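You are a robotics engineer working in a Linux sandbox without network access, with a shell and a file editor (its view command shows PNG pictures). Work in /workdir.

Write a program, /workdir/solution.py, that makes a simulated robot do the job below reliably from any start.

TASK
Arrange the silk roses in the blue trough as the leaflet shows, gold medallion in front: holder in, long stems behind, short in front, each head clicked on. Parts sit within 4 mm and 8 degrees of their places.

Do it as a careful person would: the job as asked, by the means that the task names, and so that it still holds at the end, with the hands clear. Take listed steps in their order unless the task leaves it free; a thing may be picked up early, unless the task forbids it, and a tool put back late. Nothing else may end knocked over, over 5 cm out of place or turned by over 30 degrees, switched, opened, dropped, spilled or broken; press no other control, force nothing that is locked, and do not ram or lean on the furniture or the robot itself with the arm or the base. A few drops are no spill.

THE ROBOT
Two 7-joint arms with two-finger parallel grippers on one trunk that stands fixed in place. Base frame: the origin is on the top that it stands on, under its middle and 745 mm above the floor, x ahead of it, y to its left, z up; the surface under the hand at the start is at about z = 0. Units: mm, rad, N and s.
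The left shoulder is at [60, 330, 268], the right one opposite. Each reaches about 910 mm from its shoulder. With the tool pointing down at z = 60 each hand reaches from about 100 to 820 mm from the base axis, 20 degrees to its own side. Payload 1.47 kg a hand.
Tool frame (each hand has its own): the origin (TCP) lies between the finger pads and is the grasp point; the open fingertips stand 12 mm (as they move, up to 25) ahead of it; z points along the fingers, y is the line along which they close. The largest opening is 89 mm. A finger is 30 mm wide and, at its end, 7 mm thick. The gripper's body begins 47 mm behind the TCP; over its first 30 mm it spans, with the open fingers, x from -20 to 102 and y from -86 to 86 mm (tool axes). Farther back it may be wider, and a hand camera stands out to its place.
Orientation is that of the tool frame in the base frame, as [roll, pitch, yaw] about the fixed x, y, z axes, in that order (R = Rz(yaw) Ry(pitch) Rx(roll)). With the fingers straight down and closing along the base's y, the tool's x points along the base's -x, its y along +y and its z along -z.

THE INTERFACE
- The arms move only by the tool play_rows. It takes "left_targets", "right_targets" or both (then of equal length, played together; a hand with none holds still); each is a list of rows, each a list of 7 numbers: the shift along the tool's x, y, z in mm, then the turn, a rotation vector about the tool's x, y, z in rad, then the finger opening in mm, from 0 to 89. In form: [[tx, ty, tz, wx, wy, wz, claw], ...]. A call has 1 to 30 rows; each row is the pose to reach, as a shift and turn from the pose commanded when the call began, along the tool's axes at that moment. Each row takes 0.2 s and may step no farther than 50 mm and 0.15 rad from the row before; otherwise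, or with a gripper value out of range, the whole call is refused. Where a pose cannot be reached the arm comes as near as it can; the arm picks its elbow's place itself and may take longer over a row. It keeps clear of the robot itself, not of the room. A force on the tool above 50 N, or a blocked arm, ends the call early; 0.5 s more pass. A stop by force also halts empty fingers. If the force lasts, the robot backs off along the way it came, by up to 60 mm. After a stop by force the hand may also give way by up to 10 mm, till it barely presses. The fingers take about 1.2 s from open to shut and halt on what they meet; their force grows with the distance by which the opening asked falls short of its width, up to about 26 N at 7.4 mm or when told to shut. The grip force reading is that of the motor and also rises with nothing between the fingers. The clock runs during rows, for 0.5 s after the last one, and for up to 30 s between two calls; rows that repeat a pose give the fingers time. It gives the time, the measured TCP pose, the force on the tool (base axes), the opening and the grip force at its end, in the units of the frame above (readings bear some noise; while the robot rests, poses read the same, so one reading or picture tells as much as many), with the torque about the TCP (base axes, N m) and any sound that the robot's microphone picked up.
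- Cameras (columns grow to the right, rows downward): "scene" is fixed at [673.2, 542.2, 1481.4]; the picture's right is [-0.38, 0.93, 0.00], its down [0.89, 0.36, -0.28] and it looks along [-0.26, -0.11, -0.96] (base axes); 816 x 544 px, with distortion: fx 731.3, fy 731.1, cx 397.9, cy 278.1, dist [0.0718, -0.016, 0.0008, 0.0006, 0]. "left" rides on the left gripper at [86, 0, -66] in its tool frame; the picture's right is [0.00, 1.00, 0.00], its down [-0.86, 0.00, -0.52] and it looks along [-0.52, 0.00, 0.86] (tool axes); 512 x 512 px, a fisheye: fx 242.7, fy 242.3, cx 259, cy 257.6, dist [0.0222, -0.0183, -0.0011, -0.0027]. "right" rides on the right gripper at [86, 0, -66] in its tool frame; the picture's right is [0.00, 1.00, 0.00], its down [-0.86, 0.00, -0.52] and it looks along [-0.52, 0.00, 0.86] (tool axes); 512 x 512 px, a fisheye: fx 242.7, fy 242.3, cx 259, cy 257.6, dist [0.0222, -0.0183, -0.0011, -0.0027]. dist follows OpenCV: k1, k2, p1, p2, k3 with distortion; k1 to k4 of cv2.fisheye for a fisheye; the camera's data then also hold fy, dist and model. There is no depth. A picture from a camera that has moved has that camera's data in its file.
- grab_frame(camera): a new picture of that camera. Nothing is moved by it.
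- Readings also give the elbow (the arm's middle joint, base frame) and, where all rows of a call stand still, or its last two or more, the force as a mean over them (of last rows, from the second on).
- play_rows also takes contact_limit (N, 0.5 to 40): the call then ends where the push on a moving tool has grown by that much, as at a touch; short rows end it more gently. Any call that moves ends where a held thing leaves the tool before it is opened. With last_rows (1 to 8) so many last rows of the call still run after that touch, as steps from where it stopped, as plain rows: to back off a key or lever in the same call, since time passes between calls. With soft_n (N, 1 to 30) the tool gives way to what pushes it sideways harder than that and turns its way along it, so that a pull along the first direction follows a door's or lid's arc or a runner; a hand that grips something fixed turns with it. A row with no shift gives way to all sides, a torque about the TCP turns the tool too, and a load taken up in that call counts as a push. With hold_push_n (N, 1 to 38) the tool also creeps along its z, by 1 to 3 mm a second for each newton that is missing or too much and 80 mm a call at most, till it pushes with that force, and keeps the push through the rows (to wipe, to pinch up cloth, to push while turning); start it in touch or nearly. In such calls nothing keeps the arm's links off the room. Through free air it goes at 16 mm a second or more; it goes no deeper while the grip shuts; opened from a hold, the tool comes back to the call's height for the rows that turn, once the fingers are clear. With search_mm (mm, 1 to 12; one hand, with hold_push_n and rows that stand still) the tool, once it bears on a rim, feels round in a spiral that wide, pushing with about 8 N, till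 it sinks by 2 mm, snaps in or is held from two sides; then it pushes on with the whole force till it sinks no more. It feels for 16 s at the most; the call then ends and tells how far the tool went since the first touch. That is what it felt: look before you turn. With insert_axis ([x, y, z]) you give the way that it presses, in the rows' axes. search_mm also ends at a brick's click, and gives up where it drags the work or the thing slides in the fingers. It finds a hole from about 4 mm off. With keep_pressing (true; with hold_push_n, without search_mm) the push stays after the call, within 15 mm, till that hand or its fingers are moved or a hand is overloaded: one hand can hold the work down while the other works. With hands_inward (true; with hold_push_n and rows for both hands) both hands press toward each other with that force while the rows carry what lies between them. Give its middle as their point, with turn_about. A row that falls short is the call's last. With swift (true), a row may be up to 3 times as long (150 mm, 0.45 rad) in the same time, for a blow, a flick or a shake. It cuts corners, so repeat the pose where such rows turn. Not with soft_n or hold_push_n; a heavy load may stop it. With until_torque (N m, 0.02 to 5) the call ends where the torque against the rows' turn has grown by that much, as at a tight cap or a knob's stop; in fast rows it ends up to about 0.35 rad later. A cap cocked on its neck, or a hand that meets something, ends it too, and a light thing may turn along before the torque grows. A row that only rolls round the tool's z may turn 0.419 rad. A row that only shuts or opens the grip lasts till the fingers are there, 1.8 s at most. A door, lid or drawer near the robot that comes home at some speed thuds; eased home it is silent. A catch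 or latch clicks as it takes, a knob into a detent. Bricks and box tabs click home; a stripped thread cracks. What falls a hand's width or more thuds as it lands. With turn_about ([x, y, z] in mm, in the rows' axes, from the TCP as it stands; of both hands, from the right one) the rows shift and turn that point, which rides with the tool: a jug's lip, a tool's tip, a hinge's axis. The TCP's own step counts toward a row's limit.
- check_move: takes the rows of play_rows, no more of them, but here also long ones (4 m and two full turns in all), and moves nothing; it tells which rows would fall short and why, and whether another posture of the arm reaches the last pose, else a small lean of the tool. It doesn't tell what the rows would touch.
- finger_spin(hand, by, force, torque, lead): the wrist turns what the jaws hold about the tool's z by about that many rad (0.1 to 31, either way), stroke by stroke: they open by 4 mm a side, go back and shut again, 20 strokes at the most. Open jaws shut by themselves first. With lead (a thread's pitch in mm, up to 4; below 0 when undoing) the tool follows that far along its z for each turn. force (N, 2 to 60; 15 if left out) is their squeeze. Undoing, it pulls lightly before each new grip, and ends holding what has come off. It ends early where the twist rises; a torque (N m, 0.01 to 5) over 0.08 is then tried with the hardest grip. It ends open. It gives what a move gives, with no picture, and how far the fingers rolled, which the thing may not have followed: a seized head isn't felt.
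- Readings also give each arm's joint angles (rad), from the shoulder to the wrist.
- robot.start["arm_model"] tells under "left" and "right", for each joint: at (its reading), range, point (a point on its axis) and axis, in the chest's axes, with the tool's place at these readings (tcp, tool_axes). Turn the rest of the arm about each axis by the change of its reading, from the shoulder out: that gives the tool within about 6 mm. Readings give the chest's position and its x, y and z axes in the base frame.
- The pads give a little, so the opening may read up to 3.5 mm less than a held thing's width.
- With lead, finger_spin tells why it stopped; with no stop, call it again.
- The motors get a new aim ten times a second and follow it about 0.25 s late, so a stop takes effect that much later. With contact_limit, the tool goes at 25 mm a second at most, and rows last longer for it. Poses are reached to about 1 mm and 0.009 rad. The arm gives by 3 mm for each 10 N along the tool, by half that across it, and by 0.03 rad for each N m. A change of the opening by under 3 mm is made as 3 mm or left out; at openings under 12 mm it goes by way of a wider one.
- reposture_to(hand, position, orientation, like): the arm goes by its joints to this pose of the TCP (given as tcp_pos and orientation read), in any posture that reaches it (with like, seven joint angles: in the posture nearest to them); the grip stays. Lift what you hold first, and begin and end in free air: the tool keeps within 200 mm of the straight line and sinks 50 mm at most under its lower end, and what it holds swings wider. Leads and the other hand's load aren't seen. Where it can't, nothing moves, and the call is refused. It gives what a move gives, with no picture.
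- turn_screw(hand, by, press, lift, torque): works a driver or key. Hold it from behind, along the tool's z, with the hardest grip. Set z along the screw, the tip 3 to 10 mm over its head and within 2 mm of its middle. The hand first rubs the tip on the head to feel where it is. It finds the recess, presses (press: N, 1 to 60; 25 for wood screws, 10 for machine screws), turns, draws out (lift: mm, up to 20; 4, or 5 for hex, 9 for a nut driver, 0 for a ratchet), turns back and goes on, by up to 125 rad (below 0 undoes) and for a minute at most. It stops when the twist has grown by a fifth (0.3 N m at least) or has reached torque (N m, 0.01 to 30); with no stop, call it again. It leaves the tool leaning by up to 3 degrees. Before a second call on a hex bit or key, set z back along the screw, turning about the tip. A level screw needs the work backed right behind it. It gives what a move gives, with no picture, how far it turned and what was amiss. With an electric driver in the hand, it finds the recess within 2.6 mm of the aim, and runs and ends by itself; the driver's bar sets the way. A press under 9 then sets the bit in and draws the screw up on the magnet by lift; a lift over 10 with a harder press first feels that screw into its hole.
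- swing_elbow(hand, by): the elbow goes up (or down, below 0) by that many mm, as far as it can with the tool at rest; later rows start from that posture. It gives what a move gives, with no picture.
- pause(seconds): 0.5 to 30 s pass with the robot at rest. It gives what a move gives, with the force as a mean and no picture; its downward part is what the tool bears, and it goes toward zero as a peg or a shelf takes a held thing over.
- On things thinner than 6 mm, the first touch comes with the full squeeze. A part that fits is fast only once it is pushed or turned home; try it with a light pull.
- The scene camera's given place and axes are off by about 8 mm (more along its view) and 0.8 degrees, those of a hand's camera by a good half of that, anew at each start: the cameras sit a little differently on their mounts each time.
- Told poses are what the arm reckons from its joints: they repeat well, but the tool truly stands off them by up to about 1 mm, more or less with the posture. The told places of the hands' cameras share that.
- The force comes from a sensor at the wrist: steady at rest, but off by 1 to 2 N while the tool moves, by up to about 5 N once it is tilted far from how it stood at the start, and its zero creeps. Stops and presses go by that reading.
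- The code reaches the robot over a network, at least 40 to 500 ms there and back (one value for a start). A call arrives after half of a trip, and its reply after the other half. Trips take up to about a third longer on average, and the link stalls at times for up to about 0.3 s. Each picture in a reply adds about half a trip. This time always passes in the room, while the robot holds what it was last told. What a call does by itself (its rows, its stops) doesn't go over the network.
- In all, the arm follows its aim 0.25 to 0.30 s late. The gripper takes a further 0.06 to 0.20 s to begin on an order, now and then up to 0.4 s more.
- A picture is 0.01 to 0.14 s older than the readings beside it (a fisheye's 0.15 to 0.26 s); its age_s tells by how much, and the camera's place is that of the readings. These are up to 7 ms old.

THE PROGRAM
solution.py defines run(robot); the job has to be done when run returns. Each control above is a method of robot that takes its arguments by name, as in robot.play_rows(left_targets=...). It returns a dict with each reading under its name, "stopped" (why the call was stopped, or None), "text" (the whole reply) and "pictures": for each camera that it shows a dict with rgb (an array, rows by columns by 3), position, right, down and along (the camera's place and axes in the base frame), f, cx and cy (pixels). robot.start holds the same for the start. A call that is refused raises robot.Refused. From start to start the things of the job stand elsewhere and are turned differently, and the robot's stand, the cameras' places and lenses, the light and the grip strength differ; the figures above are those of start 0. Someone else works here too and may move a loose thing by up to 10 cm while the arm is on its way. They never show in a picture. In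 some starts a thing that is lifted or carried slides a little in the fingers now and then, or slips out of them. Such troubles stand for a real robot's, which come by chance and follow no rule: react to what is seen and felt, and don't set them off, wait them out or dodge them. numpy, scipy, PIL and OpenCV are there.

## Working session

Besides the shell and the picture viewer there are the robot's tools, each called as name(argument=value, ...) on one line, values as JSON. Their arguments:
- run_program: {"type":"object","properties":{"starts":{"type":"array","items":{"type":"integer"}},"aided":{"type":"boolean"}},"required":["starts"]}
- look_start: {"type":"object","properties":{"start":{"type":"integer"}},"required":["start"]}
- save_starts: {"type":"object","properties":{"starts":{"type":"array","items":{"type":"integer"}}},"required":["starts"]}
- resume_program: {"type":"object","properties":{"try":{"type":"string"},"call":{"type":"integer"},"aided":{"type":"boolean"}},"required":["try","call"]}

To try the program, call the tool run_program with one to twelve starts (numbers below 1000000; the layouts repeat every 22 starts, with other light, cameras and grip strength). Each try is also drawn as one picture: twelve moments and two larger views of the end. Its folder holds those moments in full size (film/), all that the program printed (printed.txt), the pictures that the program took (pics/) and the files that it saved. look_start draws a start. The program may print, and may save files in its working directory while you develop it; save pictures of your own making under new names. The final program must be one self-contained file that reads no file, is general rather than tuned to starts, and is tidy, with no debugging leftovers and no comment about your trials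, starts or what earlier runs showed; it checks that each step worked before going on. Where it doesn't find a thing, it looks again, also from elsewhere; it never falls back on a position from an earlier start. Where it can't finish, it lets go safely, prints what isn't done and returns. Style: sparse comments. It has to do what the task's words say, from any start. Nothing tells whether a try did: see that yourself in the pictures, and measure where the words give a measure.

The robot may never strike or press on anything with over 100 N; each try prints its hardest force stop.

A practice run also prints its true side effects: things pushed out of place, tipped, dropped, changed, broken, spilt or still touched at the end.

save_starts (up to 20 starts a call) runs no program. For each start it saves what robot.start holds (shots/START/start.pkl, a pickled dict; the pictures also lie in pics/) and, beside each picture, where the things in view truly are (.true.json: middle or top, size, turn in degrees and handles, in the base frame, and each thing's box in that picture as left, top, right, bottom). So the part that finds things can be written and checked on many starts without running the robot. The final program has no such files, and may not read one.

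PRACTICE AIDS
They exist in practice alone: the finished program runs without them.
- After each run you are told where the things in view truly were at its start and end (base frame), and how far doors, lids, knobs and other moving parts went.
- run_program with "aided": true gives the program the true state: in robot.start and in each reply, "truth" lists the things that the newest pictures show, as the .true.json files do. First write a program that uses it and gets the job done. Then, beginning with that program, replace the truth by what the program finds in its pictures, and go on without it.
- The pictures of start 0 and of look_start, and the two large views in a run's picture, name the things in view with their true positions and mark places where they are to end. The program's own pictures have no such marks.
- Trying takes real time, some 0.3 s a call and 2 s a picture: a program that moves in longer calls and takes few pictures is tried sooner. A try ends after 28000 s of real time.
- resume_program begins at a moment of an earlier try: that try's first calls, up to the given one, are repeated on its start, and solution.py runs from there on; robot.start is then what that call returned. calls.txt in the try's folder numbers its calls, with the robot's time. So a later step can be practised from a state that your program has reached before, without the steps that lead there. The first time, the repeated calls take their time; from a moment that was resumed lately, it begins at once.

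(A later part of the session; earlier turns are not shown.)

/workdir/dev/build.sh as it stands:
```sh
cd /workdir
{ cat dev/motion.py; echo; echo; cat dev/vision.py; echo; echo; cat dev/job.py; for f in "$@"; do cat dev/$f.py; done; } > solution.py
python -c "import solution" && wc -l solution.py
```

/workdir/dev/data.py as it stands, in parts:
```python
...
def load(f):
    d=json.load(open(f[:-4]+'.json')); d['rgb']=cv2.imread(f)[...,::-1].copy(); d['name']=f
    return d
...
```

```bash
cd /workdir; cat dev/vision.py
```

```text
def spin(a):
    return np.column_stack([way(a), way(a + PI / 2), UP])


def tipped(yaw, lean):
    return spin(yaw) @ Rot.from_euler("y", lean).as_matrix()


def ramp(v, lo, hi):
    return np.clip((v - lo) / (hi - lo), 0, 1).astype(np.float32)


def box(xs, ys, zs):
    return np.stack(np.meshgrid(xs, ys, zs, indexing="ij"), -1).reshape(-1, 3).astype(float)


def ring(radius, z, n=12):
    return np.array([at(radius * way(2 * PI * k / n), z) for k in range(n)])


def rounded(length, width, radius, z):
    corners = box(np.linspace(-1, 1, 5), (-1, 1), [0]) * [length / 2 - radius, width / 2 - radius, 0]
    return np.vstack([ring(radius, z, 16) + corner for corner in corners])


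def stem_parts(length):
    """A stem with its foot at the origin; the lower leaf points along x."""
    outline = [(0, 1), (0.2, 7.2), (0.45, 9.9), (0.75, 6.6), (1, 0)]
    leaf = np.array([[3.3 + 18.9 * t, side * w, 44 + 24.1 * t] for t, w in outline for side in (-1, 1)])
    shaft = np.vstack([ring(2.6, 0), ring(3.8, 5), ring(3.8, length - 8)])
    peg = np.vstack([ring(2.2, length - 8), ring(2.2, length)])
    return [shaft, peg, leaf - 1.7 * UP, leaf * [-1, 1, 1] + 1.7 * UP]


BOARD, SOCKET, FLOOR, TOP = 9.0, 22.0, 44.0, 80.0
LENGTH = {"long": 128.0, "short": 93.0}
HOLES = box((-66, 0, 66), (-28, 28), [0])
HEAD = [np.vstack([ring(26.3, 0, 24), ring(23, 7, 16), ring(10, 10), ring(22.5, -10, 16), ring(14, -18)])]
# Lean and height of a head at rest: on its pin, on its stub, on its side and upside down.
SIDE = 0.89, 33.6
RESTS = (0, 52), (0, 40), SIDE, (PI, 19.5)
# Each thing as a list of convex parts. A head's origin is the middle of its rim, the holder's that of its top.
PARTS = {
    "trough": [np.vstack([rounded(211, 106, 14, 81), rounded(207, 102, 12, 85), rounded(202, 97, 10, 43),
                          rounded(160, 60, 10, 9)])],
    "holder": [np.vstack([rounded(194, 89, 9, 0), rounded(190, 85, 9, -44)])],
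    "socket": [np.vstack([ring(9, 0), ring(9, SOCKET)])],
    "pin": [np.vstack([ring(6.5, 0), ring(6.5, 12.5), ring(2.2, 20.5)])],
    "handle": [box((-52, 52), (-5, 5), (TOP, TOP + 24))],
    "long": stem_parts(128), "short": stem_parts(93),
    "pink": HEAD, "red": HEAD, "yellow": HEAD, "white": HEAD,
}
# How surely each pixel of a view shows a kind of thing, from 0 to 1.
COVER = {
    "board": lambda v: ramp(v.r - v.b, 0.15, 0.3),
    "trough": lambda v: ramp(v.b - v.r, 0.0, 0.25),
    "filled trough": lambda v: np.max([COVER["trough"](v), COVER["holder"](v),
                                       ramp(v.b - v.r, -0.38, -0.28) * ramp(v.r, 0.0, -0.1)], 0),
    "holder": lambda v: ramp(v.green, 0.08, 0.25),
    "stem": lambda v: ramp(v.green, 0.08, 0.35),
    "stem on holder": lambda v: ramp(v.green / np.median(np.r_[v.green[(abs(v.green - 0.33) < 0.15) & v.open], 0.33]),
                                     1.25, 1.6),
    "gold": lambda v: ramp(v.b, -0.45, -0.8) * ramp(v.r, 0.1, 0.25),
    "pink": lambda v: ramp(v.r + v.b, 0.15, 0.55),
    "red": lambda v: ramp(v.r + v.b, 0.2, 0.8),
    "yellow": lambda v: ramp(v.b, -0.45, -0.85) * ramp(v.r, -0.1, 0.05),
    "pale": lambda v: ramp(abs(v.r - v.b - 0.06), 0.27, 0.14) * ramp(v.green, 0.27, 0.17),
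    "white": lambda v: COVER["pale"](v) * ramp(v.light, 1.0, 0.85),
}
OUTSIDE = {"pink": "pink", "red": "red", "yellow": "yellow", "white": "pale"}


class Thing:
    """A thing's kind and pose; sunk is how much of its lower end is out of sight."""

    def __init__(self, kind, p, R=np.eye(3), sunk=-np.inf):
        self.kind, self.p, self.R, self.sunk = kind, np.asarray(p, float), R, sunk
        self.yaw, self.lean = bearing(R[:, 0]), math.acos(np.clip(R[2, 2], -1, 1))

    def point(self, local):
        return self.p + np.asarray(local, float) @ self.R.T

    def parts(self):
        return [self.point(np.maximum(part, [-np.inf, -np.inf, self.sunk])) for part in PARTS[self.kind]]

    def middle(self):
        return self.point([0, 0, LENGTH.get(self.kind, 0) / 2])

    def cloud(self):
        return np.vstack([np.linspace(part, np.roll(part, k, 0), 12).reshape(-1, 3)
                          for part in self.parts() for k in (1, len(part) // 4, len(part) // 2)])

    def moved(self, shift, turn=np.eye(3), pivot=np.zeros(3)):
        return Thing(self.kind, pivot + shift + turn @ (self.p - pivot), turn @ self.R, self.sunk)

    def on(self, frame):
        """From the axes of frame to those of the base."""
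        return self.moved(frame.p, frame.R)

    def seen_from(self, frame):
        return self.moved(-frame.p @ frame.R, frame.R.T)


def without(views, things):
    """Copies of the views that leave these things out."""
    return [copy.copy(view).hide([part for thing in things for part in thing.parts()], 3) for view in views]


class View:
    """A picture of the hand camera, white-balanced on the gripper's body."""

    def __init__(self, picture, arm, mount):
        axes = np.column_stack([picture[key] for key in ("right", "down", "along")])
        self.told = np.array(picture["position"], float), Rot.from_matrix(axes).as_matrix()
        self.f, self.c = np.array([picture["f"], picture["fy"]]), np.array([picture["cx"], picture["cy"]])
        self.k = np.array(picture["dist"], float)
        self.place(mount)
        raw = picture["rgb"].astype(np.float32)
        white = np.median(raw[-8:, 225:290], (0, 1))
        rgb = cv2.GaussianBlur(np.minimum(raw / white, 255 / white.max()), (0, 0), 0.6) + 0.02
        self.light = rgb[..., 1]
        self.r, self.b = np.log(rgb[..., 0] / self.light), np.log(rgb[..., 2] / self.light)
        self.green = np.minimum(-0.6 * self.r - 0.5 * self.b, 0.1 - 2 * self.r)
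        rows, columns = np.indices(self.light.shape)
        self.open = (np.hypot(columns - self.c[0], rows - self.c[1]) < 258) & (rows < 400)
        g, tip = 0.48 * arm.gap + 0.5, 26 - 13 * (arm.gap / 89) ** 2.5
        finger = np.vstack([box((-16, 16), (g, g + 9), [tip]), box((-16, 16), (g, g + 16), (tip - 13, tip - 42))])
        link = np.vstack([box((-14, 14), (g + 2, g + 26), [tip - 40]), box((-9, 9), (20, g + 55), [-52])])
        self.hide([arm.p + part * [1, side, 1] @ arm.R.T for part in (finger, link) for side in (-1, 1)])

    def place(self, mount):
        p, R = self.told
        self.p, self.R = p + R @ mount[:3], R @ Rot.from_rotvec(mount[3:]).as_matrix()
        return self

    def bend(self, t):
        return 1 + t ** 2 * (self.k[0] + t ** 2 * (self.k[1] + t ** 2 * (self.k[2] + t ** 2 * self.k[3])))

    def pixel(self, points):
        X = (points - self.p) @ self.R
        r = np.hypot(X[..., 0], X[..., 1]) + 1e-9
        t = np.arctan2(r, X[..., 2])
        return X[..., :2] * (t * self.bend(np.minimum(t, 1.4)) / r)[..., None] * self.f + self.c

    def hit(self, pixels, z):
        """Where the rays through these pixels meet the level z."""
        x = (pixels - self.c) / self.f
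        t = r = np.hypot(x[..., 0], x[..., 1]) + 1e-9
        for _ in range(5):
            t = r / self.bend(t)
        ray = np.concatenate([x * (np.sin(t) / r)[..., None], np.cos(t)[..., None]], -1) @ self.R.T
        return self.p + ray * ((z - self.p[2]) / np.minimum(ray[..., 2], -0.05))[..., None]

    def hide(self, parts, rim=0):
        """Leave these convex parts out of all that is measured in this view."""
        mask = np.zeros(self.open.shape, np.uint8)
        for part in parts:
            cv2.fillConvexPoly(mask, cv2.convexHull(self.pixel(part).round().astype(np.int32)), 1)
        self.open = self.open & (cv2.dilate(mask, np.ones((2 * rim + 1,) * 2, np.uint8)) == 0)
        return self

    def sample(self, image, points):
        """The image's values at these points; NaN where they aren't in view."""
        column, row = np.clip(self.pixel(points).round().astype(int), 0, len(image) - 1).T
        return np.where(self.open[row, column], image[row, column], np.nan)

    def holes(self):
        """Pixels of small dark spots in the holder's green."""
        around = cv2.medianBlur((np.clip(self.light, 0, 1) * 255).astype(np.uint8), 25) / 255
        dark = 1 - self.light / np.maximum(around, 0.03)
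        count, labels, stats, _ = cv2.connectedComponentsWithStats(((dark > 0.3) & self.open).astype(np.uint8))
        found = []
        for n in range(1, count):
            x, y, w, h, area = stats[n]
            if 8 < area < 330 and area > 0.55 * w * h and max(w, h) < 2 * min(w, h) and min(x, y) > 4:
                crop = np.s_[y - 4:y + h + 4, x - 4:x + w + 4]
                spot = cv2.dilate((labels[crop] == n).astype(np.uint8), np.ones((3, 3), np.uint8)) > 0
                if np.mean(self.green[crop][~spot] > 0.15) > 0.8 and self.open[crop][spot].all():
                    m = cv2.moments(ramp(dark[crop], 0.12, 0.42) * spot)
                    found.append([x - 4 + m["m10"] / m["m00"], y - 4 + m["m01"] / m["m00"]])
        return np.array(found).reshape(-1, 2)


class Patch:
    """The part of a view around some points, redrawn without distortion."""

    def __init__(self, view, cover, points, margin):
        rays = (points - view.p) / np.linalg.norm(points - view.p, axis=1)[:, None]
        along = rays.mean(0) / np.linalg.norm(rays.mean(0))
        side = np.cross(rays[np.argmin(rays @ along)], along)
        side /= np.linalg.norm(side)
        self.p, self.R = view.p, np.column_stack([side, np.cross(along, side), along])
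        self.f, self.corner = view.f[0], 0
        self.f *= min(1, 200 / np.ptp(self.flat(points), axis=0).max())
        flat = self.flat(points)
        self.corner, self.size = flat.min(0) - margin, tuple(int(n) for n in np.ptp(flat, axis=0) + 2 * margin)
        u, v = np.meshgrid(*[np.arange(n) + c for n, c in zip(self.size, self.corner)])
        source = view.pixel(view.p + np.dstack([u, v, np.full_like(u, self.f)]) @ self.R.T).astype(np.float32)
        self.cover = cv2.remap(cover.astype(np.float32), source, None, cv2.INTER_LINEAR)
        self.open = cv2.remap(view.open.astype(np.float32), source, None, cv2.INTER_LINEAR)

    def flat(self, points):
        X = (points - self.p) @ self.R
        return X[:, :2] / np.maximum(X[:, 2:], 5) * self.f - self.corner

    def draw(self, parts):
        canvas = np.zeros((4 * self.size[1], 4 * self.size[0]), np.uint8)
        for part in parts:
            outline = cv2.convexHull(np.clip(self.flat(part) * 64 + 24, -9e4, 9e4).astype(np.int32))
            cv2.fillConvexPoly(canvas, outline, 255, shift=4)
        return cv2.resize(canvas, self.size, interpolation=cv2.INTER_AREA) / np.float32(255)

    def misfit(self, parts, blur):
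        return cv2.GaussianBlur((self.draw(parts) - self.cover) * self.open, (0, 0), blur).ravel()


def fit(views, cover, thing, doubt, axes=np.eye(3), pivot=None, blurs=(3, 1)):
    """Move a thing till its outline matches the cover in all views.

    doubt gives the expected shifts along and turns about the axes; zeros keep them. The result tells the
    share of the outline that is covered and a gain to rank rival fits by.
    """
    pivot, points = thing.p if pivot is None else pivot, np.vstack(thing.parts())
    patches = [Patch(view, COVER[cover](view), points, 4 * blurs[0]) for view in views]
    levers = [np.linalg.norm(np.cross(axis, points - pivot), axis=1).max() for axis in axes.T]
    doubt = np.array(doubt, float)
    steps = np.diag(0.5 / np.r_[1, 1, 1, levers])[doubt > 0]
    stiff, x = np.diag(0.3 * (steps.sum(1) / doubt[doubt > 0]) ** 2), np.zeros(len(steps))

    def posed(x):
        shift, turn = (x @ steps).reshape(2, 3) @ axes.T
        return thing.moved(shift, Rot.from_rotvec(turn).as_matrix(), pivot)

    def misfit(x, blur):
        parts = posed(x).parts()
        return np.concatenate([patch.misfit(parts, blur) for patch in patches])

    for blur in blurs:
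        for _ in range(10):
            J = np.array([misfit(x + e, blur) - misfit(x - e, blur) for e in np.eye(len(x))]) / 2
            move = np.linalg.solve(J @ J.T + stiff + 0.01 * np.eye(len(x)), -J @ misfit(x, blur) - stiff @ x)
            x = x + np.clip(move, -3 * blur, 3 * blur)
            if np.abs(move).max() < 0.1 * blur:
                break
    found = posed(x)
    drawn = [patch.draw(found.parts()) * patch.open for patch in patches]
    area, met = np.array([[d.sum(), (d * patch.cover).sum()] for d, patch in zip(drawn, patches)]).T
    found.share = met.sum() / max(area.sum(), 60)
    found.gain = (2 * met - area) @ [patch.f ** -2 for patch in patches]
    return found


def match_holes(view, z, stretch):
    """The holder with its top at level z, and the numbers and pixels of its holes; None if not seen."""
    pixels = view.holes()
    spots, pattern, found = view.hit(pixels, z) @ [1, 1j, 0], HOLES @ [1, 1j, 0], None
    for a, b in itertools.combinations(spots, 2):
        for i, j in itertools.permutations(range(6), 2):
            turn = (b - a) / (pattern[j] - pattern[i])
            if abs(abs(turn) - 1) < stretch and turn.imag >= 0:
                apart = np.abs((a + turn * (pattern - pattern[i]))[:, None] - spots)
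                seen = np.flatnonzero(apart.min(1) < 3)
                if len(seen) > (len(found[1]) if found else 4):
                    near = apart.argmin(1)[seen]
                    turn, middle = np.polyfit(pattern[seen], spots[near], 1)
                    found = Thing("holder", [middle.real, middle.imag, z], spin(np.angle(turn))), seen, pixels[near]
    return found


def calibrate(sights):
    """The camera's offset on its mount and the holder's pose, from its holes in several views."""
    first = sights[0][1]

    def misfit(x):
        holes = Thing("holder", at(x[6:], first.p[2]), spin(x[8])).point(HOLES)
        errors = [view.place(x[:6]).pixel(holes[seen if holder.R[:, 0] @ first.R[:, 0] > 0 else 5 - seen]) - pixels
                  for view, holder, seen, pixels in sights]
        return np.r_[np.vstack(errors).ravel(), 0.04 * x[:3], 30 * x[3:6]]

    best = least_squares(misfit, np.r_[np.zeros(6), first.p[:2], first.yaw], x_scale="jac")
    return best.x[:6], Thing("holder", at(best.x[6:], first.p[2]), spin(best.x[8])), best.fun[:-6].std()


class Grid:
    """Level points in rows and columns, round the middle of a frame and along its axes."""

    def __init__(self, frame, length, width, step):
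        xs, ys = np.arange(-length / 2, length / 2, step), np.arange(-width / 2, width / 2, step)
        self.R, self.step, self.shape = frame.R, step, (len(xs), len(ys))
        self.points = frame.point(box(xs, ys, [0]))


def agreed(views, cover, points):
    """The least cover of each point among the three nearest views, if two of them show it."""
    values = np.array([view.sample(COVER[cover](view), points) for view in views])
    order = np.argsort([np.linalg.norm(points - view.p, axis=1) for view in views], 0)
    values = np.take_along_axis(values, order[:3], 0)
    return np.where(np.isfinite(values).sum(0) > 1, np.nan_to_num(values, nan=1).min(0), 0)


def within(trough, points, rim):
    return (np.abs((points - trough.p) @ trough.R)[..., :2] < [105 + rim, 52.5 + rim]).all(-1)


def find_outline(views, grid, kind, size):
    """The pose at which the rim of a box of this size stands out best from its surroundings, if it does."""
    cover, best = agreed(views, kind, grid.points + size[2] * UP).reshape(grid.shape), (0.15, None)
    cells = box(*[np.arange(-65, 66)] * 2, [0]).reshape(131, 131, 3)
    for yaw in np.arange(0, PI, 0.035):
        out = (np.abs(cells @ spin(yaw)) - np.array(size) / 2 / grid.step)[..., :2].max(2)
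        rim, around = (out > -3) & (out < -0.5), (out > 1.5) & (out < 6)
        score = cv2.filter2D(cover, -1, rim / rim.sum() - around / around.sum(), borderType=cv2.BORDER_CONSTANT)
        if score.max() > best[0]:
            best = score.max(), Thing(kind, grid.points[score.argmax()], grid.R @ spin(yaw))
    return best[1]


def best_fit(views, cover, guesses, doubt):
    rough = [fit(views, cover, guess, doubt, blurs=(doubt[0] / 1.6,)) for guess in guesses]
    return fit(views, cover, max(rough, key=lambda stem: stem.gain), doubt, blurs=(2, 1))


def nearest(views, p, count):
    return sorted(views, key=lambda view: span(view.p, p))[:count]


def find_standing(views, grid, trough):
    """The stems that stand outside the trough: in a socket, on the board or on a socket's rim."""
    points, tried, stems = grid.points[~within(trough, grid.points, 3)], [], []
    spots = points[agreed(views, "stem", points + 50 * UP) > 0.3]
    height = np.mean([agreed(views, "stem", spots + z * UP) for z in range(34, 94, 6)], 0)
    for spot in spots[np.argsort(-height)[:(height > 0.75).sum()]]:
        if all(span(spot, p) > 12 for p in tried + [stem.p for stem in stems]):
            guesses = [Thing(kind, at(spot, BOARD + raised), spin(k * PI / 3), SOCKET - raised)
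                       for kind in LENGTH for k in range(3) for raised in (0, SOCKET)]
            stem = best_fit(nearest(views, spot, 3), "stem", guesses, (4, 4, 0, 0, 0, 1))
            stems += [stem] * bool(stem.share > 0.75)
            tried.append(spot)
    return stems


def find_fallen(views, grid, trough, known, kinds, hints=()):
    """Stems of these kinds that lie or lean beside the trough or on it, the clearest first."""
    stems = []
    for cover, hidden, low, least in (("stem", [trough], 4, 0), ("stem on holder", [], TOP + 3, 0.01)):
        shown, levels = without(views, known + hidden + stems), low + np.arange(0, 90, 5)
        filled = np.array([agreed(shown, cover, grid.points + z * UP) for z in levels]) > 0.5
        mask = cv2.dilate(filled.any(0).reshape(grid.shape).astype(np.uint8), np.ones((5, 5), np.uint8))
        count, labels = cv2.connectedComponents(mask)
        for n in range(1, count):
            level, cell = np.nonzero(filled & (labels.ravel() == n))
            cloud = grid.points[cell] + levels[level, None] * UP
            if len(cloud) > 60:
                axis = np.linalg.svd(cloud - cloud.mean(0), full_matrices=False)[2][0]
                ends = np.percentile((cloud - cloud.mean(0)) @ axis, [1, 99])
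                middle = cloud.mean(0) + ends.mean() * axis
                if ends[1] - ends[0] > 40:
                    guesses = lying(middle, axis, kinds) + [hint for hint in hints if span(hint.middle(), middle) < 40]
                    stem = best_fit(nearest(shown, middle, 3), cover, guesses, (8, 8, 8, 0.5, 0.5, 0.5))
                    stems += [stem] * bool(stem.share > 0.5 and stem.gain > least)
    return sorted(stems, key=lambda stem: -stem.gain)


def lying(middle, axis, kinds):
    """The ways in which a stem may lie along an axis."""
    side = np.cross(UP, axis) / np.linalg.norm(np.cross(UP, axis))
    return [Thing(kind, middle - z * LENGTH[kind] / 2, np.column_stack([side, np.cross(z, side), z]) @ spin(roll))
            for kind in kinds for z in (axis, -axis) for roll in (-PI / 4, 0, PI / 4, PI / 2)]


def shade(view, head):
    """The colour of a head that matched as red or pink."""
    points = head.point(box(*[np.arange(-12, 13, 2)] * 2, [0]))
    red, blue = (np.nansum(view.sample(np.exp(channel) * view.light, points)) for channel in (view.r, view.b))
    return head.kind if head.kind not in ("pink", "red") else "red" if red > 2 * blue else "pink"


def find_heads(views, grid, trough, colour, fallen=False):
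    """Places where a disc of this colour stands out from its surroundings, the clearest first."""
    points = grid.points + (25 if fallen else 48) * UP
    cover = agreed(views, OUTSIDE[colour] if fallen else colour, points).reshape(grid.shape)
    radius = grid.step * np.hypot(*np.mgrid[-20:21, -20:21])
    disc, around = radius < 20, (radius > 30) & (radius < 38)
    score = cv2.filter2D(cover, -1, disc / disc.sum() - around / around.sum()).ravel()
    score[within(trough, points, 15)] = 0
    heads = []
    while score.max() > 0.4:
        heads.append(Thing(colour, at(points[score.argmax()], 52), grid.R))
        score[np.linalg.norm(points - heads[-1].p, axis=1) < 40] = 0
    return [head for head in heads if shade(*nearest(views, head.p, 1), head) == colour]


def fit_head(views, head):
    """How a head rests; the usual ways are favoured. Its green stub tells which end is up."""
    def merit(seen):
        stub = seen.point(box((-3, 3), (-3, 3), (-22, -28)))
        return seen.gain * (1 + np.mean([np.nan_to_num(view.sample(COVER["stem"](view), stub)) for view in views]))

    cover = OUTSIDE[head.kind]
    guesses = [Thing(head.kind, at(head.p, z), tipped(head.yaw + k * PI / 3, lean))
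               for lean, z in RESTS for k in range(6 if 0 < lean < PI else 1)]
    usual = [fit(views, cover, guess, (8, 8, 0, 0, 0, 0.5), blurs=(5, 2)) for guess in guesses]
    free = max((fit(views, cover, guess, (8, 8, 8, 0.5, 0.5, 0.5), blurs=(4, 2)) for guess in usual), key=merit)
    usual = max(usual, key=merit)
    return free if merit(free) > (1.12 if usual.lean == 0 else 1.03) * merit(usual) else usual
```

```bash
cd /workdir; ls shots | head -30; ls shots/0 shots/0/pics 2>/dev/null; python - <<'E'
import json,glob
for s in (0,1,2,11,14):
    for f in sorted(glob.glob(f'shots/{s}/pics/*scene*.true.json')):
        d=json.load(open(f))
        print(s)
        for t in (d if isinstance(d,list) else d.get('things',d)):
            print('  ',{k:v for k,v in t.items() if k!='box'})
E
```

```text
0
1
10
1000
1001
1002
1003
1004
1005
1006
1007
1008
1009
1010
1011
1012
1013
1014
1015
1016
1017
1018
1019
1020
1021
1022
1023
1024
1025
1026
shots/0:
pics
start.pkl

shots/0/pics:
000_left.json
000_left.png
000_left.true.json
000_right.json
000_right.png
000_right.true.json
000_scene.json
000_scene.png
000_scene.true.json
0
   {'name': 'blue flower trough', 'centre': [280.0, 357.0, 47.0], 'size': [210.0, 105.0, 76.0], 'yaw': 123.0, 'tilt': 0, 'foot_top_z': [9.0, 85.0]}
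   {'name': 'green stem holder', 'centre': [439.0, 349.0, 43.0], 'size': [194.0, 89.0, 68.0], 'yaw': 93.0, 'tilt': 0, 'foot_top_z': [9.0, 77.0]}
   {'name': 'long rose stem', 'centre': [286.0, 11.0, 73.0], 'size': [45.0, 20.0, 128.0], 'yaw': -177.0, 'tilt': 0, 'foot_top_z': [9.0, 137.0]}
   {'name': 'long rose stem', 'centre': [282.0, 86.0, 73.0], 'size': [45.0, 20.0, 128.0], 'yaw': -177.0, 'tilt': 0, 'foot_top_z': [9.0, 137.0]}
   {'name': 'long rose stem', 'centre': [279.0, 161.0, 73.0], 'size': [45.0, 20.0, 128.0], 'yaw': -177.0, 'tilt': 0, 'foot_top_z': [9.0, 137.0]}
   {'name': 'short rose stem', 'centre': [416.0, 17.0, 56.0], 'size': [45.0, 20.0, 93.0], 'yaw': -177.0, 'tilt': 0, 'foot_top_z': [9.0, 102.0]}
   {'name': 'short rose stem', 'centre': [412.0, 92.0, 56.0], 'size': [45.0, 20.0, 93.0], 'yaw': -177.0, 'tilt': 0, 'foot_top_z': [9.0, 102.0]}
   {'name': 'short rose stem', 'centre': [408.0, 167.0, 56.0], 'size': [45.0, 20.0, 93.0], 'yaw': -177.0, 'tilt': 0, 'foot_top_z': [9.0, 102.0]}
   {'name': 'white silk rose', 'centre': [386.0, 604.0, 42.0], 'size': [49.0, 49.0, 41.0], 'yaw': 93.0, 'tilt': 0, 'foot_top_z': [21.0, 62.0]}
   {'name': 'red silk rose', 'centre': [270.0, 516.0, 42.0], 'size': [49.0, 49.0, 41.0], 'yaw': 93.0, 'tilt': 0, 'foot_top_z': [21.0, 62.0]}
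   {'name': 'white silk rose', 'centre': [262.0, 679.0, 42.0], 'size': [49.0, 49.0, 41.0], 'yaw': 93.0, 'tilt': 0, 'foot_top_z': [21.0, 62.0]}
   {'name': 'pink silk rose', 'centre': [390.0, 522.0, 42.0], 'size': [49.0, 49.0, 41.0], 'yaw': 93.0, 'tilt': 0, 'foot_top_z': [21.0, 62.0]}
   {'name': 'yellow silk rose', 'centre': [382.0, 686.0, 42.0], 'size': [49.0, 49.0, 41.0], 'yaw': 93.0, 'tilt': 0, 'foot_top_z': [21.0, 62.0]}
   {'name': 'pink silk rose', 'centre': [266.0, 598.0, 42.0], 'size': [49.0, 49.0, 41.0], 'yaw': 93.0, 'tilt': 0, 'foot_top_z': [21.0, 62.0]}
   {'name': 'brown work board', 'centre': [339.0, 344.0, 16.0], 'size': [760.0, 320.0, 31.0], 'yaw': 93.0, 'tilt': 0, 'foot_top_z': [0.0, 31.0]}
1
   {'name': 'blue flower trough', 'centre': [306.0, 272.0, 47.0], 'size': [210.0, 105.0, 76.0], 'yaw': 88.0, 'tilt': 0, 'foot_top_z': [9.0, 85.0]}
   {'name': 'green stem holder', 'centre': [434.0, 297.0, 43.0], 'size': [194.0, 89.0, 68.0], 'yaw': -93.0, 'tilt': 0, 'foot_top_z': [9.0, 77.0]}
   {'name': 'long rose stem', 'centre': [267.0, -57.0, 73.0], 'size': [45.0, 20.0, 128.0], 'yaw': 178.0, 'tilt': 0, 'foot_top_z': [9.0, 137.0]}
   {'name': 'long rose stem', 'centre': [270.0, 18.0, 73.0], 'size': [45.0, 20.0, 128.0], 'yaw': 178.0, 'tilt': 0, 'foot_top_z': [9.0, 137.0]}
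   {'name': 'long rose stem', 'centre': [273.0, 93.0, 73.0], 'size': [45.0, 20.0, 128.0], 'yaw': 178.0, 'tilt': 0, 'foot_top_z': [9.0, 137.0]}
   {'name': 'short rose stem', 'centre': [397.0, -62.0, 56.0], 'size': [45.0, 20.0, 93.0], 'yaw': 178.0, 'tilt': 0, 'foot_top_z': [9.0, 102.0]}
   {'name': 'short rose stem', 'centre': [400.0, 13.0, 56.0], 'size': [45.0, 20.0, 93.0], 'yaw': 178.0, 'tilt': 0, 'foot_top_z': [9.0, 102.0]}
   {'name': 'short rose stem', 'centre': [403.0, 88.0, 56.0], 'size': [45.0, 20.0, 93.0], 'yaw': 178.0, 'tilt': 0, 'foot_top_z': [9.0, 102.0]}
   {'name': 'white silk rose', 'centre': [421.0, 524.0, 42.0], 'size': [49.0, 49.0, 41.0], 'yaw': 88.0, 'tilt': 0, 'foot_top_z': [21.0, 62.0]}
   {'name': 'red silk rose', 'centre': [298.0, 447.0, 42.0], 'size': [49.0, 49.0, 41.0], 'yaw': 88.0, 'tilt': 0, 'foot_top_z': [21.0, 62.0]}
   {'name': 'white silk rose', 'centre': [305.0, 611.0, 42.0], 'size': [49.0, 49.0, 41.0], 'yaw': 88.0, 'tilt': 0, 'foot_top_z': [21.0, 62.0]}
   {'name': 'pink silk rose', 'centre': [418.0, 442.0, 42.0], 'size': [49.0, 49.0, 41.0], 'yaw': 88.0, 'tilt': 0, 'foot_top_z': [21.0, 62.0]}
   {'name': 'yellow silk rose', 'centre': [425.0, 606.0, 42.0], 'size': [49.0, 49.0, 41.0], 'yaw': 88.0, 'tilt': 0, 'foot_top_z': [21.0, 62.0]}
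   {'name': 'pink silk rose', 'centre': [301.0, 529.0, 42.0], 'size': [49.0, 49.0, 41.0], 'yaw': 88.0, 'tilt': 0, 'foot_top_z': [21.0, 62.0]}
   {'name': 'brown work board', 'centre': [350.0, 270.0, 16.0], 'size': [760.0, 320.0, 31.0], 'yaw': 88.0, 'tilt': 0, 'foot_top_z': [0.0, 31.0]}
2
   {'name': 'blue flower trough', 'centre': [305.0, 311.0, 47.0], 'size': [210.0, 105.0, 76.0], 'yaw': 89.0, 'tilt': 0, 'foot_top_z': [9.0, 85.0]}
   {'name': 'green stem holder', 'centre': [450.0, 308.0, 43.0], 'size': [194.0, 89.0, 68.0], 'yaw': 89.0, 'tilt': 0, 'foot_top_z': [9.0, 77.0]}
   {'name': 'long rose stem', 'centre': [272.0, -18.0, 73.0], 'size': [45.0, 20.0, 128.0], 'yaw': 179.0, 'tilt': 0, 'foot_top_z': [9.0, 137.0]}
   {'name': 'long rose stem', 'centre': [274.0, 57.0, 73.0], 'size': [45.0, 20.0, 128.0], 'yaw': 179.0, 'tilt': 0, 'foot_top_z': [9.0, 137.0]}
   {'name': 'long rose stem', 'centre': [276.0, 132.0, 73.0], 'size': [45.0, 20.0, 128.0], 'yaw': 179.0, 'tilt': 0, 'foot_top_z': [9.0, 137.0]}
   {'name': 'short rose stem', 'centre': [402.0, -21.0, 56.0], 'size': [45.0, 20.0, 93.0], 'yaw': 179.0, 'tilt': 0, 'foot_top_z': [9.0, 102.0]}
   {'name': 'short rose stem', 'centre': [404.0, 54.0, 56.0], 'size': [45.0, 20.0, 93.0], 'yaw': 179.0, 'tilt': 0, 'foot_top_z': [9.0, 102.0]}
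   {'name': 'short rose stem', 'centre': [406.0, 129.0, 56.0], 'size': [45.0, 20.0, 93.0], 'yaw': 179.0, 'tilt': 0, 'foot_top_z': [9.0, 102.0]}
   {'name': 'white silk rose', 'centre': [416.0, 566.0, 42.0], 'size': [49.0, 49.0, 41.0], 'yaw': 89.0, 'tilt': 0, 'foot_top_z': [21.0, 62.0]}
   {'name': 'red silk rose', 'centre': [295.0, 487.0, 42.0], 'size': [49.0, 49.0, 41.0], 'yaw': 89.0, 'tilt': 0, 'foot_top_z': [21.0, 62.0]}
   {'name': 'white silk rose', 'centre': [299.0, 651.0, 42.0], 'size': [49.0, 49.0, 41.0], 'yaw': 89.0, 'tilt': 0, 'foot_top_z': [21.0, 62.0]}
   {'name': 'pink silk rose', 'centre': [414.0, 484.0, 42.0], 'size': [49.0, 49.0, 41.0], 'yaw': 89.0, 'tilt': 0, 'foot_top_z': [21.0, 62.0]}
   {'name': 'yellow silk rose', 'centre': [419.0, 648.0, 42.0], 'size': [49.0, 49.0, 41.0], 'yaw': 89.0, 'tilt': 0, 'foot_top_z': [21.0, 62.0]}
   {'name': 'pink silk rose', 'centre': [297.0, 569.0, 42.0], 'size': [49.0, 49.0, 41.0], 'yaw': 89.0, 'tilt': 0, 'foot_top_z': [21.0, 62.0]}
   {'name': 'brown work board', 'centre': [350.0, 310.0, 16.0], 'size': [760.0, 320.0, 31.0], 'yaw': 89.0, 'tilt': 0, 'foot_top_z': [0.0, 31.0]}
11
   {'name': 'blue flower trough', 'centre': [263.0, 199.0, 47.0], 'size': [210.0, 105.0, 76.0], 'yaw': -61.0, 'tilt': 0, 'foot_top_z': [9.0, 85.0]}
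   {'name': 'green stem holder', 'centre': [418.0, 238.0, 43.0], 'size': [194.0, 89.0, 68.0], 'yaw': 91.0, 'tilt': 0, 'foot_top_z': [9.0, 77.0]}
   {'name': 'long rose stem', 'centre': [254.0, -95.0, 73.0], 'size': [45.0, 20.0, 128.0], 'yaw': -179.0, 'tilt': 0, 'foot_top_z': [9.0, 137.0]}
   {'name': 'long rose stem', 'centre': [253.0, -20.0, 73.0], 'size': [45.0, 20.0, 128.0], 'yaw': -179.0, 'tilt': 0, 'foot_top_z': [9.0, 137.0]}
   {'name': 'long rose stem', 'centre': [252.0, 55.0, 73.0], 'size': [45.0, 20.0, 128.0], 'yaw': -179.0, 'tilt': 0, 'foot_top_z': [9.0, 137.0]}
   {'name': 'short rose stem', 'centre': [384.0, -92.0, 56.0], 'size': [45.0, 20.0, 93.0], 'yaw': -179.0, 'tilt': 0, 'foot_top_z': [9.0, 102.0]}
   {'name': 'short rose stem', 'centre': [383.0, -17.0, 56.0], 'size': [45.0, 20.0, 93.0], 'yaw': -179.0, 'tilt': 0, 'foot_top_z': [9.0, 102.0]}
   {'name': 'short rose stem', 'centre': [382.0, 58.0, 56.0], 'size': [45.0, 20.0, 93.0], 'yaw': -179.0, 'tilt': 0, 'foot_top_z': [9.0, 102.0]}
   {'name': 'white silk rose', 'centre': [373.0, 495.0, 42.0], 'size': [49.0, 49.0, 41.0], 'yaw': 91.0, 'tilt': 0, 'foot_top_z': [21.0, 62.0]}
   {'name': 'red silk rose', 'centre': [255.0, 410.0, 42.0], 'size': [49.0, 49.0, 41.0], 'yaw': 91.0, 'tilt': 0, 'foot_top_z': [21.0, 62.0]}
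   {'name': 'white silk rose', 'centre': [252.0, 574.0, 42.0], 'size': [49.0, 49.0, 41.0], 'yaw': 91.0, 'tilt': 0, 'foot_top_z': [21.0, 62.0]}
   {'name': 'pink silk rose', 'centre': [375.0, 413.0, 42.0], 'size': [49.0, 49.0, 41.0], 'yaw': 91.0, 'tilt': 0, 'foot_top_z': [21.0, 62.0]}
   {'name': 'yellow silk rose', 'centre': [372.0, 577.0, 42.0], 'size': [49.0, 49.0, 41.0], 'yaw': 91.0, 'tilt': 0, 'foot_top_z': [21.0, 62.0]}
   {'name': 'pink silk rose', 'centre': [253.0, 492.0, 42.0], 'size': [49.0, 49.0, 41.0], 'yaw': 91.0, 'tilt': 0, 'foot_top_z': [21.0, 62.0]}
   {'name': 'brown work board', 'centre': [318.0, 237.0, 16.0], 'size': [760.0, 320.0, 31.0], 'yaw': 91.0, 'tilt': 0, 'foot_top_z': [0.0, 31.0]}
14
   {'name': 'blue flower trough', 'centre': [311.0, 327.0, 47.0], 'size': [210.0, 105.0, 76.0], 'yaw': 91.0, 'tilt': 0, 'foot_top_z': [9.0, 85.0]}
   {'name': 'green stem holder', 'centre': [456.0, 330.0, 43.0], 'size': [194.0, 89.0, 68.0], 'yaw': 91.0, 'tilt': 0, 'foot_top_z': [9.0, 77.0]}
   {'name': 'long rose stem', 'centre': [281.0, -21.0, 22.0], 'size': [45.0, 20.0, 128.0], 'yaw': 55.0, 'tilt': 89, 'foot_top_z': [11.0, 33.0]}
   {'name': 'long rose stem', 'centre': [291.0, 72.0, 73.0], 'size': [45.0, 20.0, 128.0], 'yaw': -179.0, 'tilt': 0, 'foot_top_z': [9.0, 137.0]}
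   {'name': 'long rose stem', 'centre': [289.0, 147.0, 73.0], 'size': [45.0, 20.0, 128.0], 'yaw': -179.0, 'tilt': 0, 'foot_top_z': [9.0, 137.0]}
   {'name': 'short rose stem', 'centre': [422.0, -1.0, 56.0], 'size': [45.0, 20.0, 93.0], 'yaw': -179.0, 'tilt': 0, 'foot_top_z': [9.0, 102.0]}
   {'name': 'short rose stem', 'centre': [421.0, 74.0, 56.0], 'size': [45.0, 20.0, 93.0], 'yaw': -179.0, 'tilt': 0, 'foot_top_z': [9.0, 102.0]}
   {'name': 'short rose stem', 'centre': [419.0, 149.0, 56.0], 'size': [45.0, 20.0, 93.0], 'yaw': -179.0, 'tilt': 0, 'foot_top_z': [9.0, 102.0]}
   {'name': 'white silk rose', 'centre': [411.0, 586.0, 42.0], 'size': [49.0, 49.0, 41.0], 'yaw': 91.0, 'tilt': 0, 'foot_top_z': [21.0, 62.0]}
   {'name': 'red silk rose', 'centre': [292.0, 502.0, 42.0], 'size': [49.0, 49.0, 41.0], 'yaw': 91.0, 'tilt': 0, 'foot_top_z': [21.0, 62.0]}
   {'name': 'white silk rose', 'centre': [289.0, 666.0, 42.0], 'size': [49.0, 49.0, 41.0], 'yaw': 91.0, 'tilt': 0, 'foot_top_z': [21.0, 62.0]}
   {'name': 'pink silk rose', 'centre': [412.0, 504.0, 42.0], 'size': [49.0, 49.0, 41.0], 'yaw': 91.0, 'tilt': 0, 'foot_top_z': [21.0, 62.0]}
   {'name': 'yellow silk rose', 'centre': [409.0, 668.0, 42.0], 'size': [49.0, 49.0, 41.0], 'yaw': 91.0, 'tilt': 0, 'foot_top_z': [21.0, 62.0]}
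   {'name': 'pink silk rose', 'centre': [291.0, 584.0, 42.0], 'size': [49.0, 49.0, 41.0], 'yaw': 91.0, 'tilt': 0, 'foot_top_z': [21.0, 62.0]}
   {'name': 'brown work board', 'centre': [356.0, 328.0, 16.0], 'size': [760.0, 320.0, 31.0], 'yaw': 91.0, 'tilt': 0, 'foot_top_z': [0.0, 31.0]}
```

View /workdir/runs/067_start671/film.png

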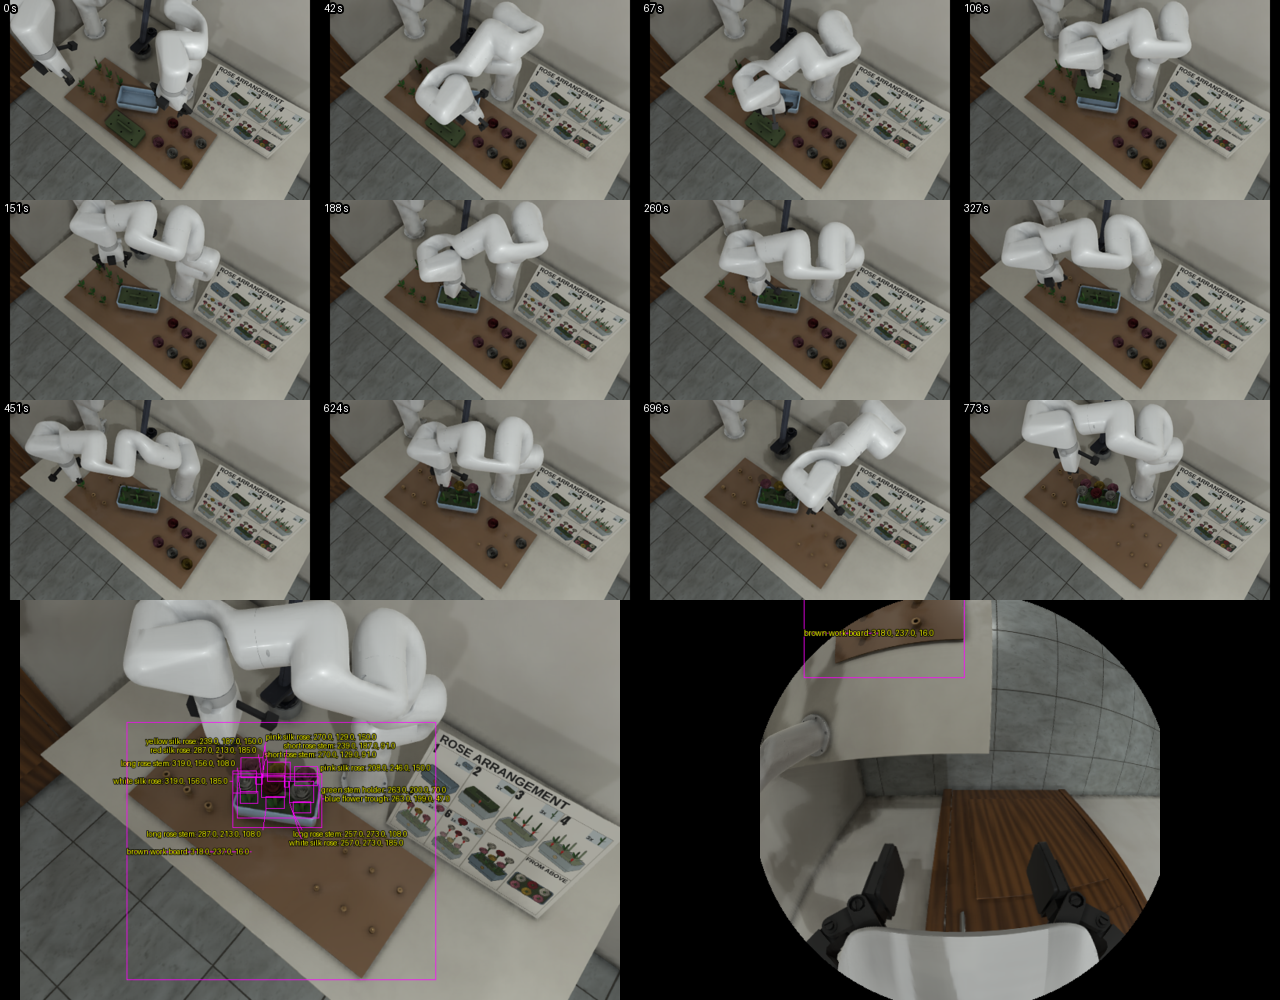

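```bash
cd /workdir; cat dev/dbg.py; cat dev/show.sh dev/hs.sh dev/pecks.sh; sh dev/build.sh dbg
```

```text
import json, pickle, traceback, sys as _sys
np.set_printoptions(precision=2, suppress=True, linewidth=200)
LOG = []; TXT = open('dbg.txt', 'w'); STATE = {'t': 0, 'truth': []}
def note(*a): print('%6.1f' % STATE['t'], *a, file=TXT, flush=True)
_read = Arm.read
def read(s, rep):
    _read(s, rep); STATE['t'] = rep['time_s']
    x = [l[:160] for l in rep['text'].split('\n') if not l.startswith(('right_', 'left_', 'chest', 'time', 'left joints', 'right joints')) and not any(k in l for k in ('picture', 'hardest press', 'stops so far'))]
    if x: note('  X', s.p, s.force, x)
Arm.read = read
def look(s):
    rep = s.robot.grab_frame(camera='left'); STATE['truth'] = rep.get('truth', [])
    f = _sys._getframe(1); tag = f.f_code.co_name + '<' + f.f_back.f_code.co_name
    LOG.append(dict(tag=tag, truth=STATE['truth'], p=s.arm.p.tolist(), R=s.arm.R.tolist(), yaw=s.arm.yaw, gap=s.arm.gap, t=STATE['t'], q=s.arm.q.tolist(), mount=s.mount.tolist(),
                    held=s.held and [s.held.kind, s.held.p.tolist(), s.held.R.tolist()], placed=[[t.kind, t.p.tolist(), t.R.tolist()] for t in s.placed()]))
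    json.dump(LOG, open('log.json', 'w'))
    note('look', len(LOG) - 1, tag, s.arm.p, round(s.arm.yaw, 2), s.arm.gap)
    return View(rep['pictures']['left'], s.arm, s.mount)
Job.look = look
def truth_of(t):
    key = {'long': 'rose stem', 'short': 'rose stem', 'trough': 'trough', 'holder': 'holder'}.get(t.kind, 'silk')
    c = t.point([0, 0, {'long': 64, 'short': 46.5, 'trough': 47, 'holder': -10}.get(t.kind, -10.5)])
    T = [u for u in STATE['truth'] if key in u['name']]
    if not T: return ''
    u = min(T, key=lambda u: np.linalg.norm(c - u['centre']))
    return 'err %s yaw %.1f tilt %.1f/%d' % (c - u['centre'], wrap(math.degrees(t.yaw) - u['yaw'], 360 if t.kind in LENGTH else 180), math.degrees(t.lean), u['tilt'])
_fit = fit
def fit(views, cover, thing, *a, **k):
    r = _fit(views, cover, thing, *a, **k); who = _sys._getframe(1).f_code.co_name
    if who not in ('<listcomp>', '<genexpr>', 'fit_head') and not (who == 'best_fit' and (len(k.get('blurs')) == 1 or r.lean == 0 and r.share > 0.75)):
        note('  fit', who, r.kind, r.p, 'd', r.p - thing.p, 'dyaw %.1f share %.2f' % (math.degrees(wrap(r.yaw - thing.yaw)), r.share), truth_of(r))
    return r
def spy(name, show=lambda s, r: ''):
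    f = getattr(Job, name)
    def g(s, *a, **k):
        r = f(s, *a, **k); note(name, show(s, r)); return r
    setattr(Job, name, g)
spy('study', lambda s, r: '%s %s yaw %.1f share %.2f %s' % (r.kind, r.p, math.degrees(r.yaw), r.share, truth_of(r)))
spy('spot_board', lambda s, r: '%s %.1f %s' % (s.board.p, math.degrees(s.board.yaw), [(t['centre'], t['yaw']) for t in STATE['truth'] if 'board' in t['name']]))
spy('prepare', lambda s, r: '%s trough %s %.1f' % (s.mount * [1, 1, 1, 1e3, 1e3, 1e3], s.trough.p, math.degrees(s.trough.yaw)))
spy('sight', lambda s, r: 'hole %s held %s' % (r, s.held.p)); spy('spot_hole', lambda s, r: r)
spy('aim', lambda s, r: s.held.on(s.arm).p)
spy('take', lambda s, r: '%s %s gap %.1f' % (s.held.kind, s.held.p, s.arm.gap))
spy('take_stock', lambda s, r: [(t.kind, t.middle().round().tolist(), round(t.lean, 1)) for t in s.loose if t.kind in LENGTH] + [len(s.loose)])
spy('lift', lambda s, r: s.arm.force); spy('peck', lambda s, r: r); spy('put_stem'); spy('stand_up'); spy('put_head'); spy('put_holder')
_cal = calibrate
def calibrate(s):
    r = _cal(s); note('calibrate', len(s), r[0] * [1, 1, 1, 1e3, 1e3, 1e3], r[2], truth_of(r[1])); return r
_init = Trouble.__init__
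Trouble.__init__ = lambda s, *a: (note('TROUBLE', *a), Exception.__init__(s, *a))[1]

spy('lay_down', lambda s, r: '%s %s %.0f' % (r.kind, r.middle(), math.degrees(bearing(r.R[:, 2]))))
spy('study_fallen', lambda s, r: '%s %s %.0f lean %.0f share %.2f %s' % (r.kind, r.middle(), math.degrees(bearing(r.R[:, 2])), math.degrees(r.lean), r.share, truth_of(r)))
spy('grip_fallen', lambda s, r: 'tool z %s held z %s q %s' % (s.arm.R[:, 2], s.held.R[:, 2], s.arm.q))
_run = Job.run
def run_(s):
    try:
        _run(s)
    except Exception:
        note(traceback.format_exc()); print(traceback.format_exc())
    s.look()
Job.run = run_
# usage: show.sh run from to
awk -v a=$2 -v b=$3 '$1+0>=a && $1+0<=b' runs/$1/dbg.txt | grep -v "survey<" | sed 's/\["stopped in row \([0-9]*\) (left hand): the force on the tool.*/STOP \1/; s/ spill [0-9.-]*//' | tr -s ' ' | cut -c1-${4:-150}
grep -E "DROP|^ *[0-9.]+ fit_head|TRUE \[\(|TROUBLE|reach_down|lay_down|put_head" runs/$1/dbg.txt | grep -v "52. *\] from.*.*tilt 0.0/0" | tr -s ' ' | sed 's/ q \[.*//; s/from \[[^]]*\]//; s/ yaw [-0-9.]*//; s/usual //' | awk '/put_head/{if(p)print; p=0; next}{p=1; print}' | uniq -f1 | cut -c1-130
for r in "$@"; do echo $r $(awk '/ take /{n=0; k=$3; t=$1} / aim /{n++} / put_stem| put_head/{printf "%s:%d ", substr(k,1,3), n}' runs/$r/dbg.txt); done
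1472 solution.py
```

run_program(starts=[674,680], aided=true)

```text
start 674: the program ran to its end; ended at 1730 s after 894 calls; force stops 0; side effects: none; picture: runs/068_start674/film.png
truly, at the start (base frame, mm): blue flower trough middle [311.0, 327.0, 47.0], turned 91.0 degrees; green stem holder middle [456.0, 330.0, 43.0], turned 91.0 degrees; long rose stem middle [281.0, -20.0, 22.0], turned 55.0 degrees; long rose stem middle [291.0, 72.0, 73.0], turned -179.0 degrees; long rose stem middle [289.0, 147.0, 73.0], turned -179.0 degrees; short rose stem middle [422.0, 0.0, 56.0], turned -179.0 degrees; short rose stem middle [421.0, 74.0, 56.0], turned -179.0 degrees; short rose stem middle [419.0, 149.0, 56.0], turned -179.0 degrees; white silk rose middle [411.0, 586.0, 42.0], turned 91.0 degrees; red silk rose middle [292.0, 502.0, 42.0], turned 91.0 degrees; white silk rose middle [289.0, 666.0, 42.0], turned 91.0 degrees; pink silk rose middle [412.0, 504.0, 42.0], turned 91.0 degrees; yellow silk rose middle [409.0, 668.0, 42.0], turned 91.0 degrees; pink silk rose middle [291.0, 584.0, 42.0], turned 91.0 degrees; rose leaflet middle [9.0, 658.0, 133.0], turned 89.0 degrees; brown work board middle [356.0, 328.0, 16.0], turned 91.0 degrees
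truly, at the end (base frame, mm): blue flower trough middle [311.0, 327.0, 47.0], turned 91.0 degrees; green stem holder middle [309.0, 328.0, 70.0], turned 91.0 degrees; long rose stem middle [244.0, 260.0, 18.0], turned -163.0 degrees; long rose stem middle [279.0, 394.0, 108.0], turned 91.0 degrees; long rose stem middle [282.0, 328.0, 108.0], turned 91.0 degrees; short rose stem middle [339.0, 263.0, 91.0], turned 91.0 degrees; short rose stem middle [336.0, 395.0, 91.0], turned 91.0 degrees; short rose stem middle [338.0, 329.0, 91.0], turned 92.0 degrees; white silk rose middle [279.0, 394.0, 185.0], turned 92.0 degrees; red silk rose middle [282.0, 328.0, 185.0], turned 92.0 degrees; white silk rose middle [289.0, 666.0, 42.0], turned 91.0 degrees; pink silk rose middle [339.0, 263.0, 150.0], turned 92.0 degrees; yellow silk rose middle [338.0, 329.0, 150.0], turned 92.0 degrees; pink silk rose middle [336.0, 395.0, 150.0], turned 92.0 degrees; brown work board middle [356.0, 328.0, 16.0], turned 91.0 degrees
holder: the grip missed (holder)
long stem: it slipped out of the fingers (long)
long stem: the grip missed (long)
long stem: there is no room for the hand
long stem: there is no room for the hand
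long stem: the fingers don't get down beside the stem
long stem: there is no room for the hand
long stem: there is no room for the hand
long stem: there is no room for the hand
long stem: there is no room for the hand
long stem: there is no room for the hand
not done: long stem in place 1
not done: white head in place 1

start 680: the program ran to its end; ended at 816 s after 491 calls; force stops 0; side effects: none; picture: runs/068_start680/film.png
truly, at the start (base frame, mm): blue flower trough middle [388.0, 239.0, 47.0], turned 46.0 degrees; green stem holder middle [492.0, 138.0, 43.0], turned 46.0 degrees; long rose stem middle [140.0, 21.0, 73.0], turned 136.0 degrees; long rose stem middle [192.0, 74.0, 73.0], turned 136.0 degrees; long rose stem middle [245.0, 128.0, 73.0], turned 136.0 degrees; short rose stem middle [233.0, -70.0, 56.0], turned 136.0 degrees; short rose stem middle [285.0, -17.0, 56.0], turned 136.0 degrees; short rose stem middle [338.0, 37.0, 56.0], turned 136.0 degrees; white silk rose middle [643.0, 349.0, 42.0], turned 46.0 degrees; red silk rose middle [500.0, 375.0, 42.0], turned 46.0 degrees; white silk rose middle [615.0, 492.0, 42.0], turned 46.0 degrees; pink silk rose middle [586.0, 291.0, 42.0], turned 46.0 degrees; yellow silk rose middle [701.0, 408.0, 42.0], turned 46.0 degrees; pink silk rose middle [558.0, 433.0, 42.0], turned 46.0 degrees; rose leaflet middle [334.0, 631.0, 133.0], turned 56.0 degrees; brown work board middle [421.0, 208.0, 16.0], turned 46.0 degrees
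truly, at the end (base frame, mm): blue flower trough middle [388.0, 239.0, 47.0], turned 46.0 degrees; green stem holder middle [390.0, 238.0, 70.0], turned 46.0 degrees; long rose stem middle [324.0, 210.0, 108.0], turned 45.0 degrees; long rose stem middle [416.0, 305.0, 108.0], turned 45.0 degrees; long rose stem middle [370.0, 256.0, 108.0], turned 46.0 degrees; short rose stem middle [363.0, 172.0, 91.0], turned 45.0 degrees; short rose stem middle [455.0, 266.0, 91.0], turned 46.0 degrees; short rose stem middle [409.0, 218.0, 91.0], turned 47.0 degrees; white silk rose middle [324.0, 210.0, 185.0], turned 46.0 degrees; red silk rose middle [370.0, 256.0, 185.0], turned 34.0 degrees; white silk rose middle [416.0, 305.0, 185.0], turned 45.0 degrees; pink silk rose middle [363.0, 172.0, 150.0], turned 46.0 degrees; yellow silk rose middle [409.0, 218.0, 150.0], turned 46.0 degrees; pink silk rose middle [455.0, 266.0, 150.0], turned 46.0 degrees; brown work board middle [421.0, 208.0, 16.0], turned 46.0 degrees
```

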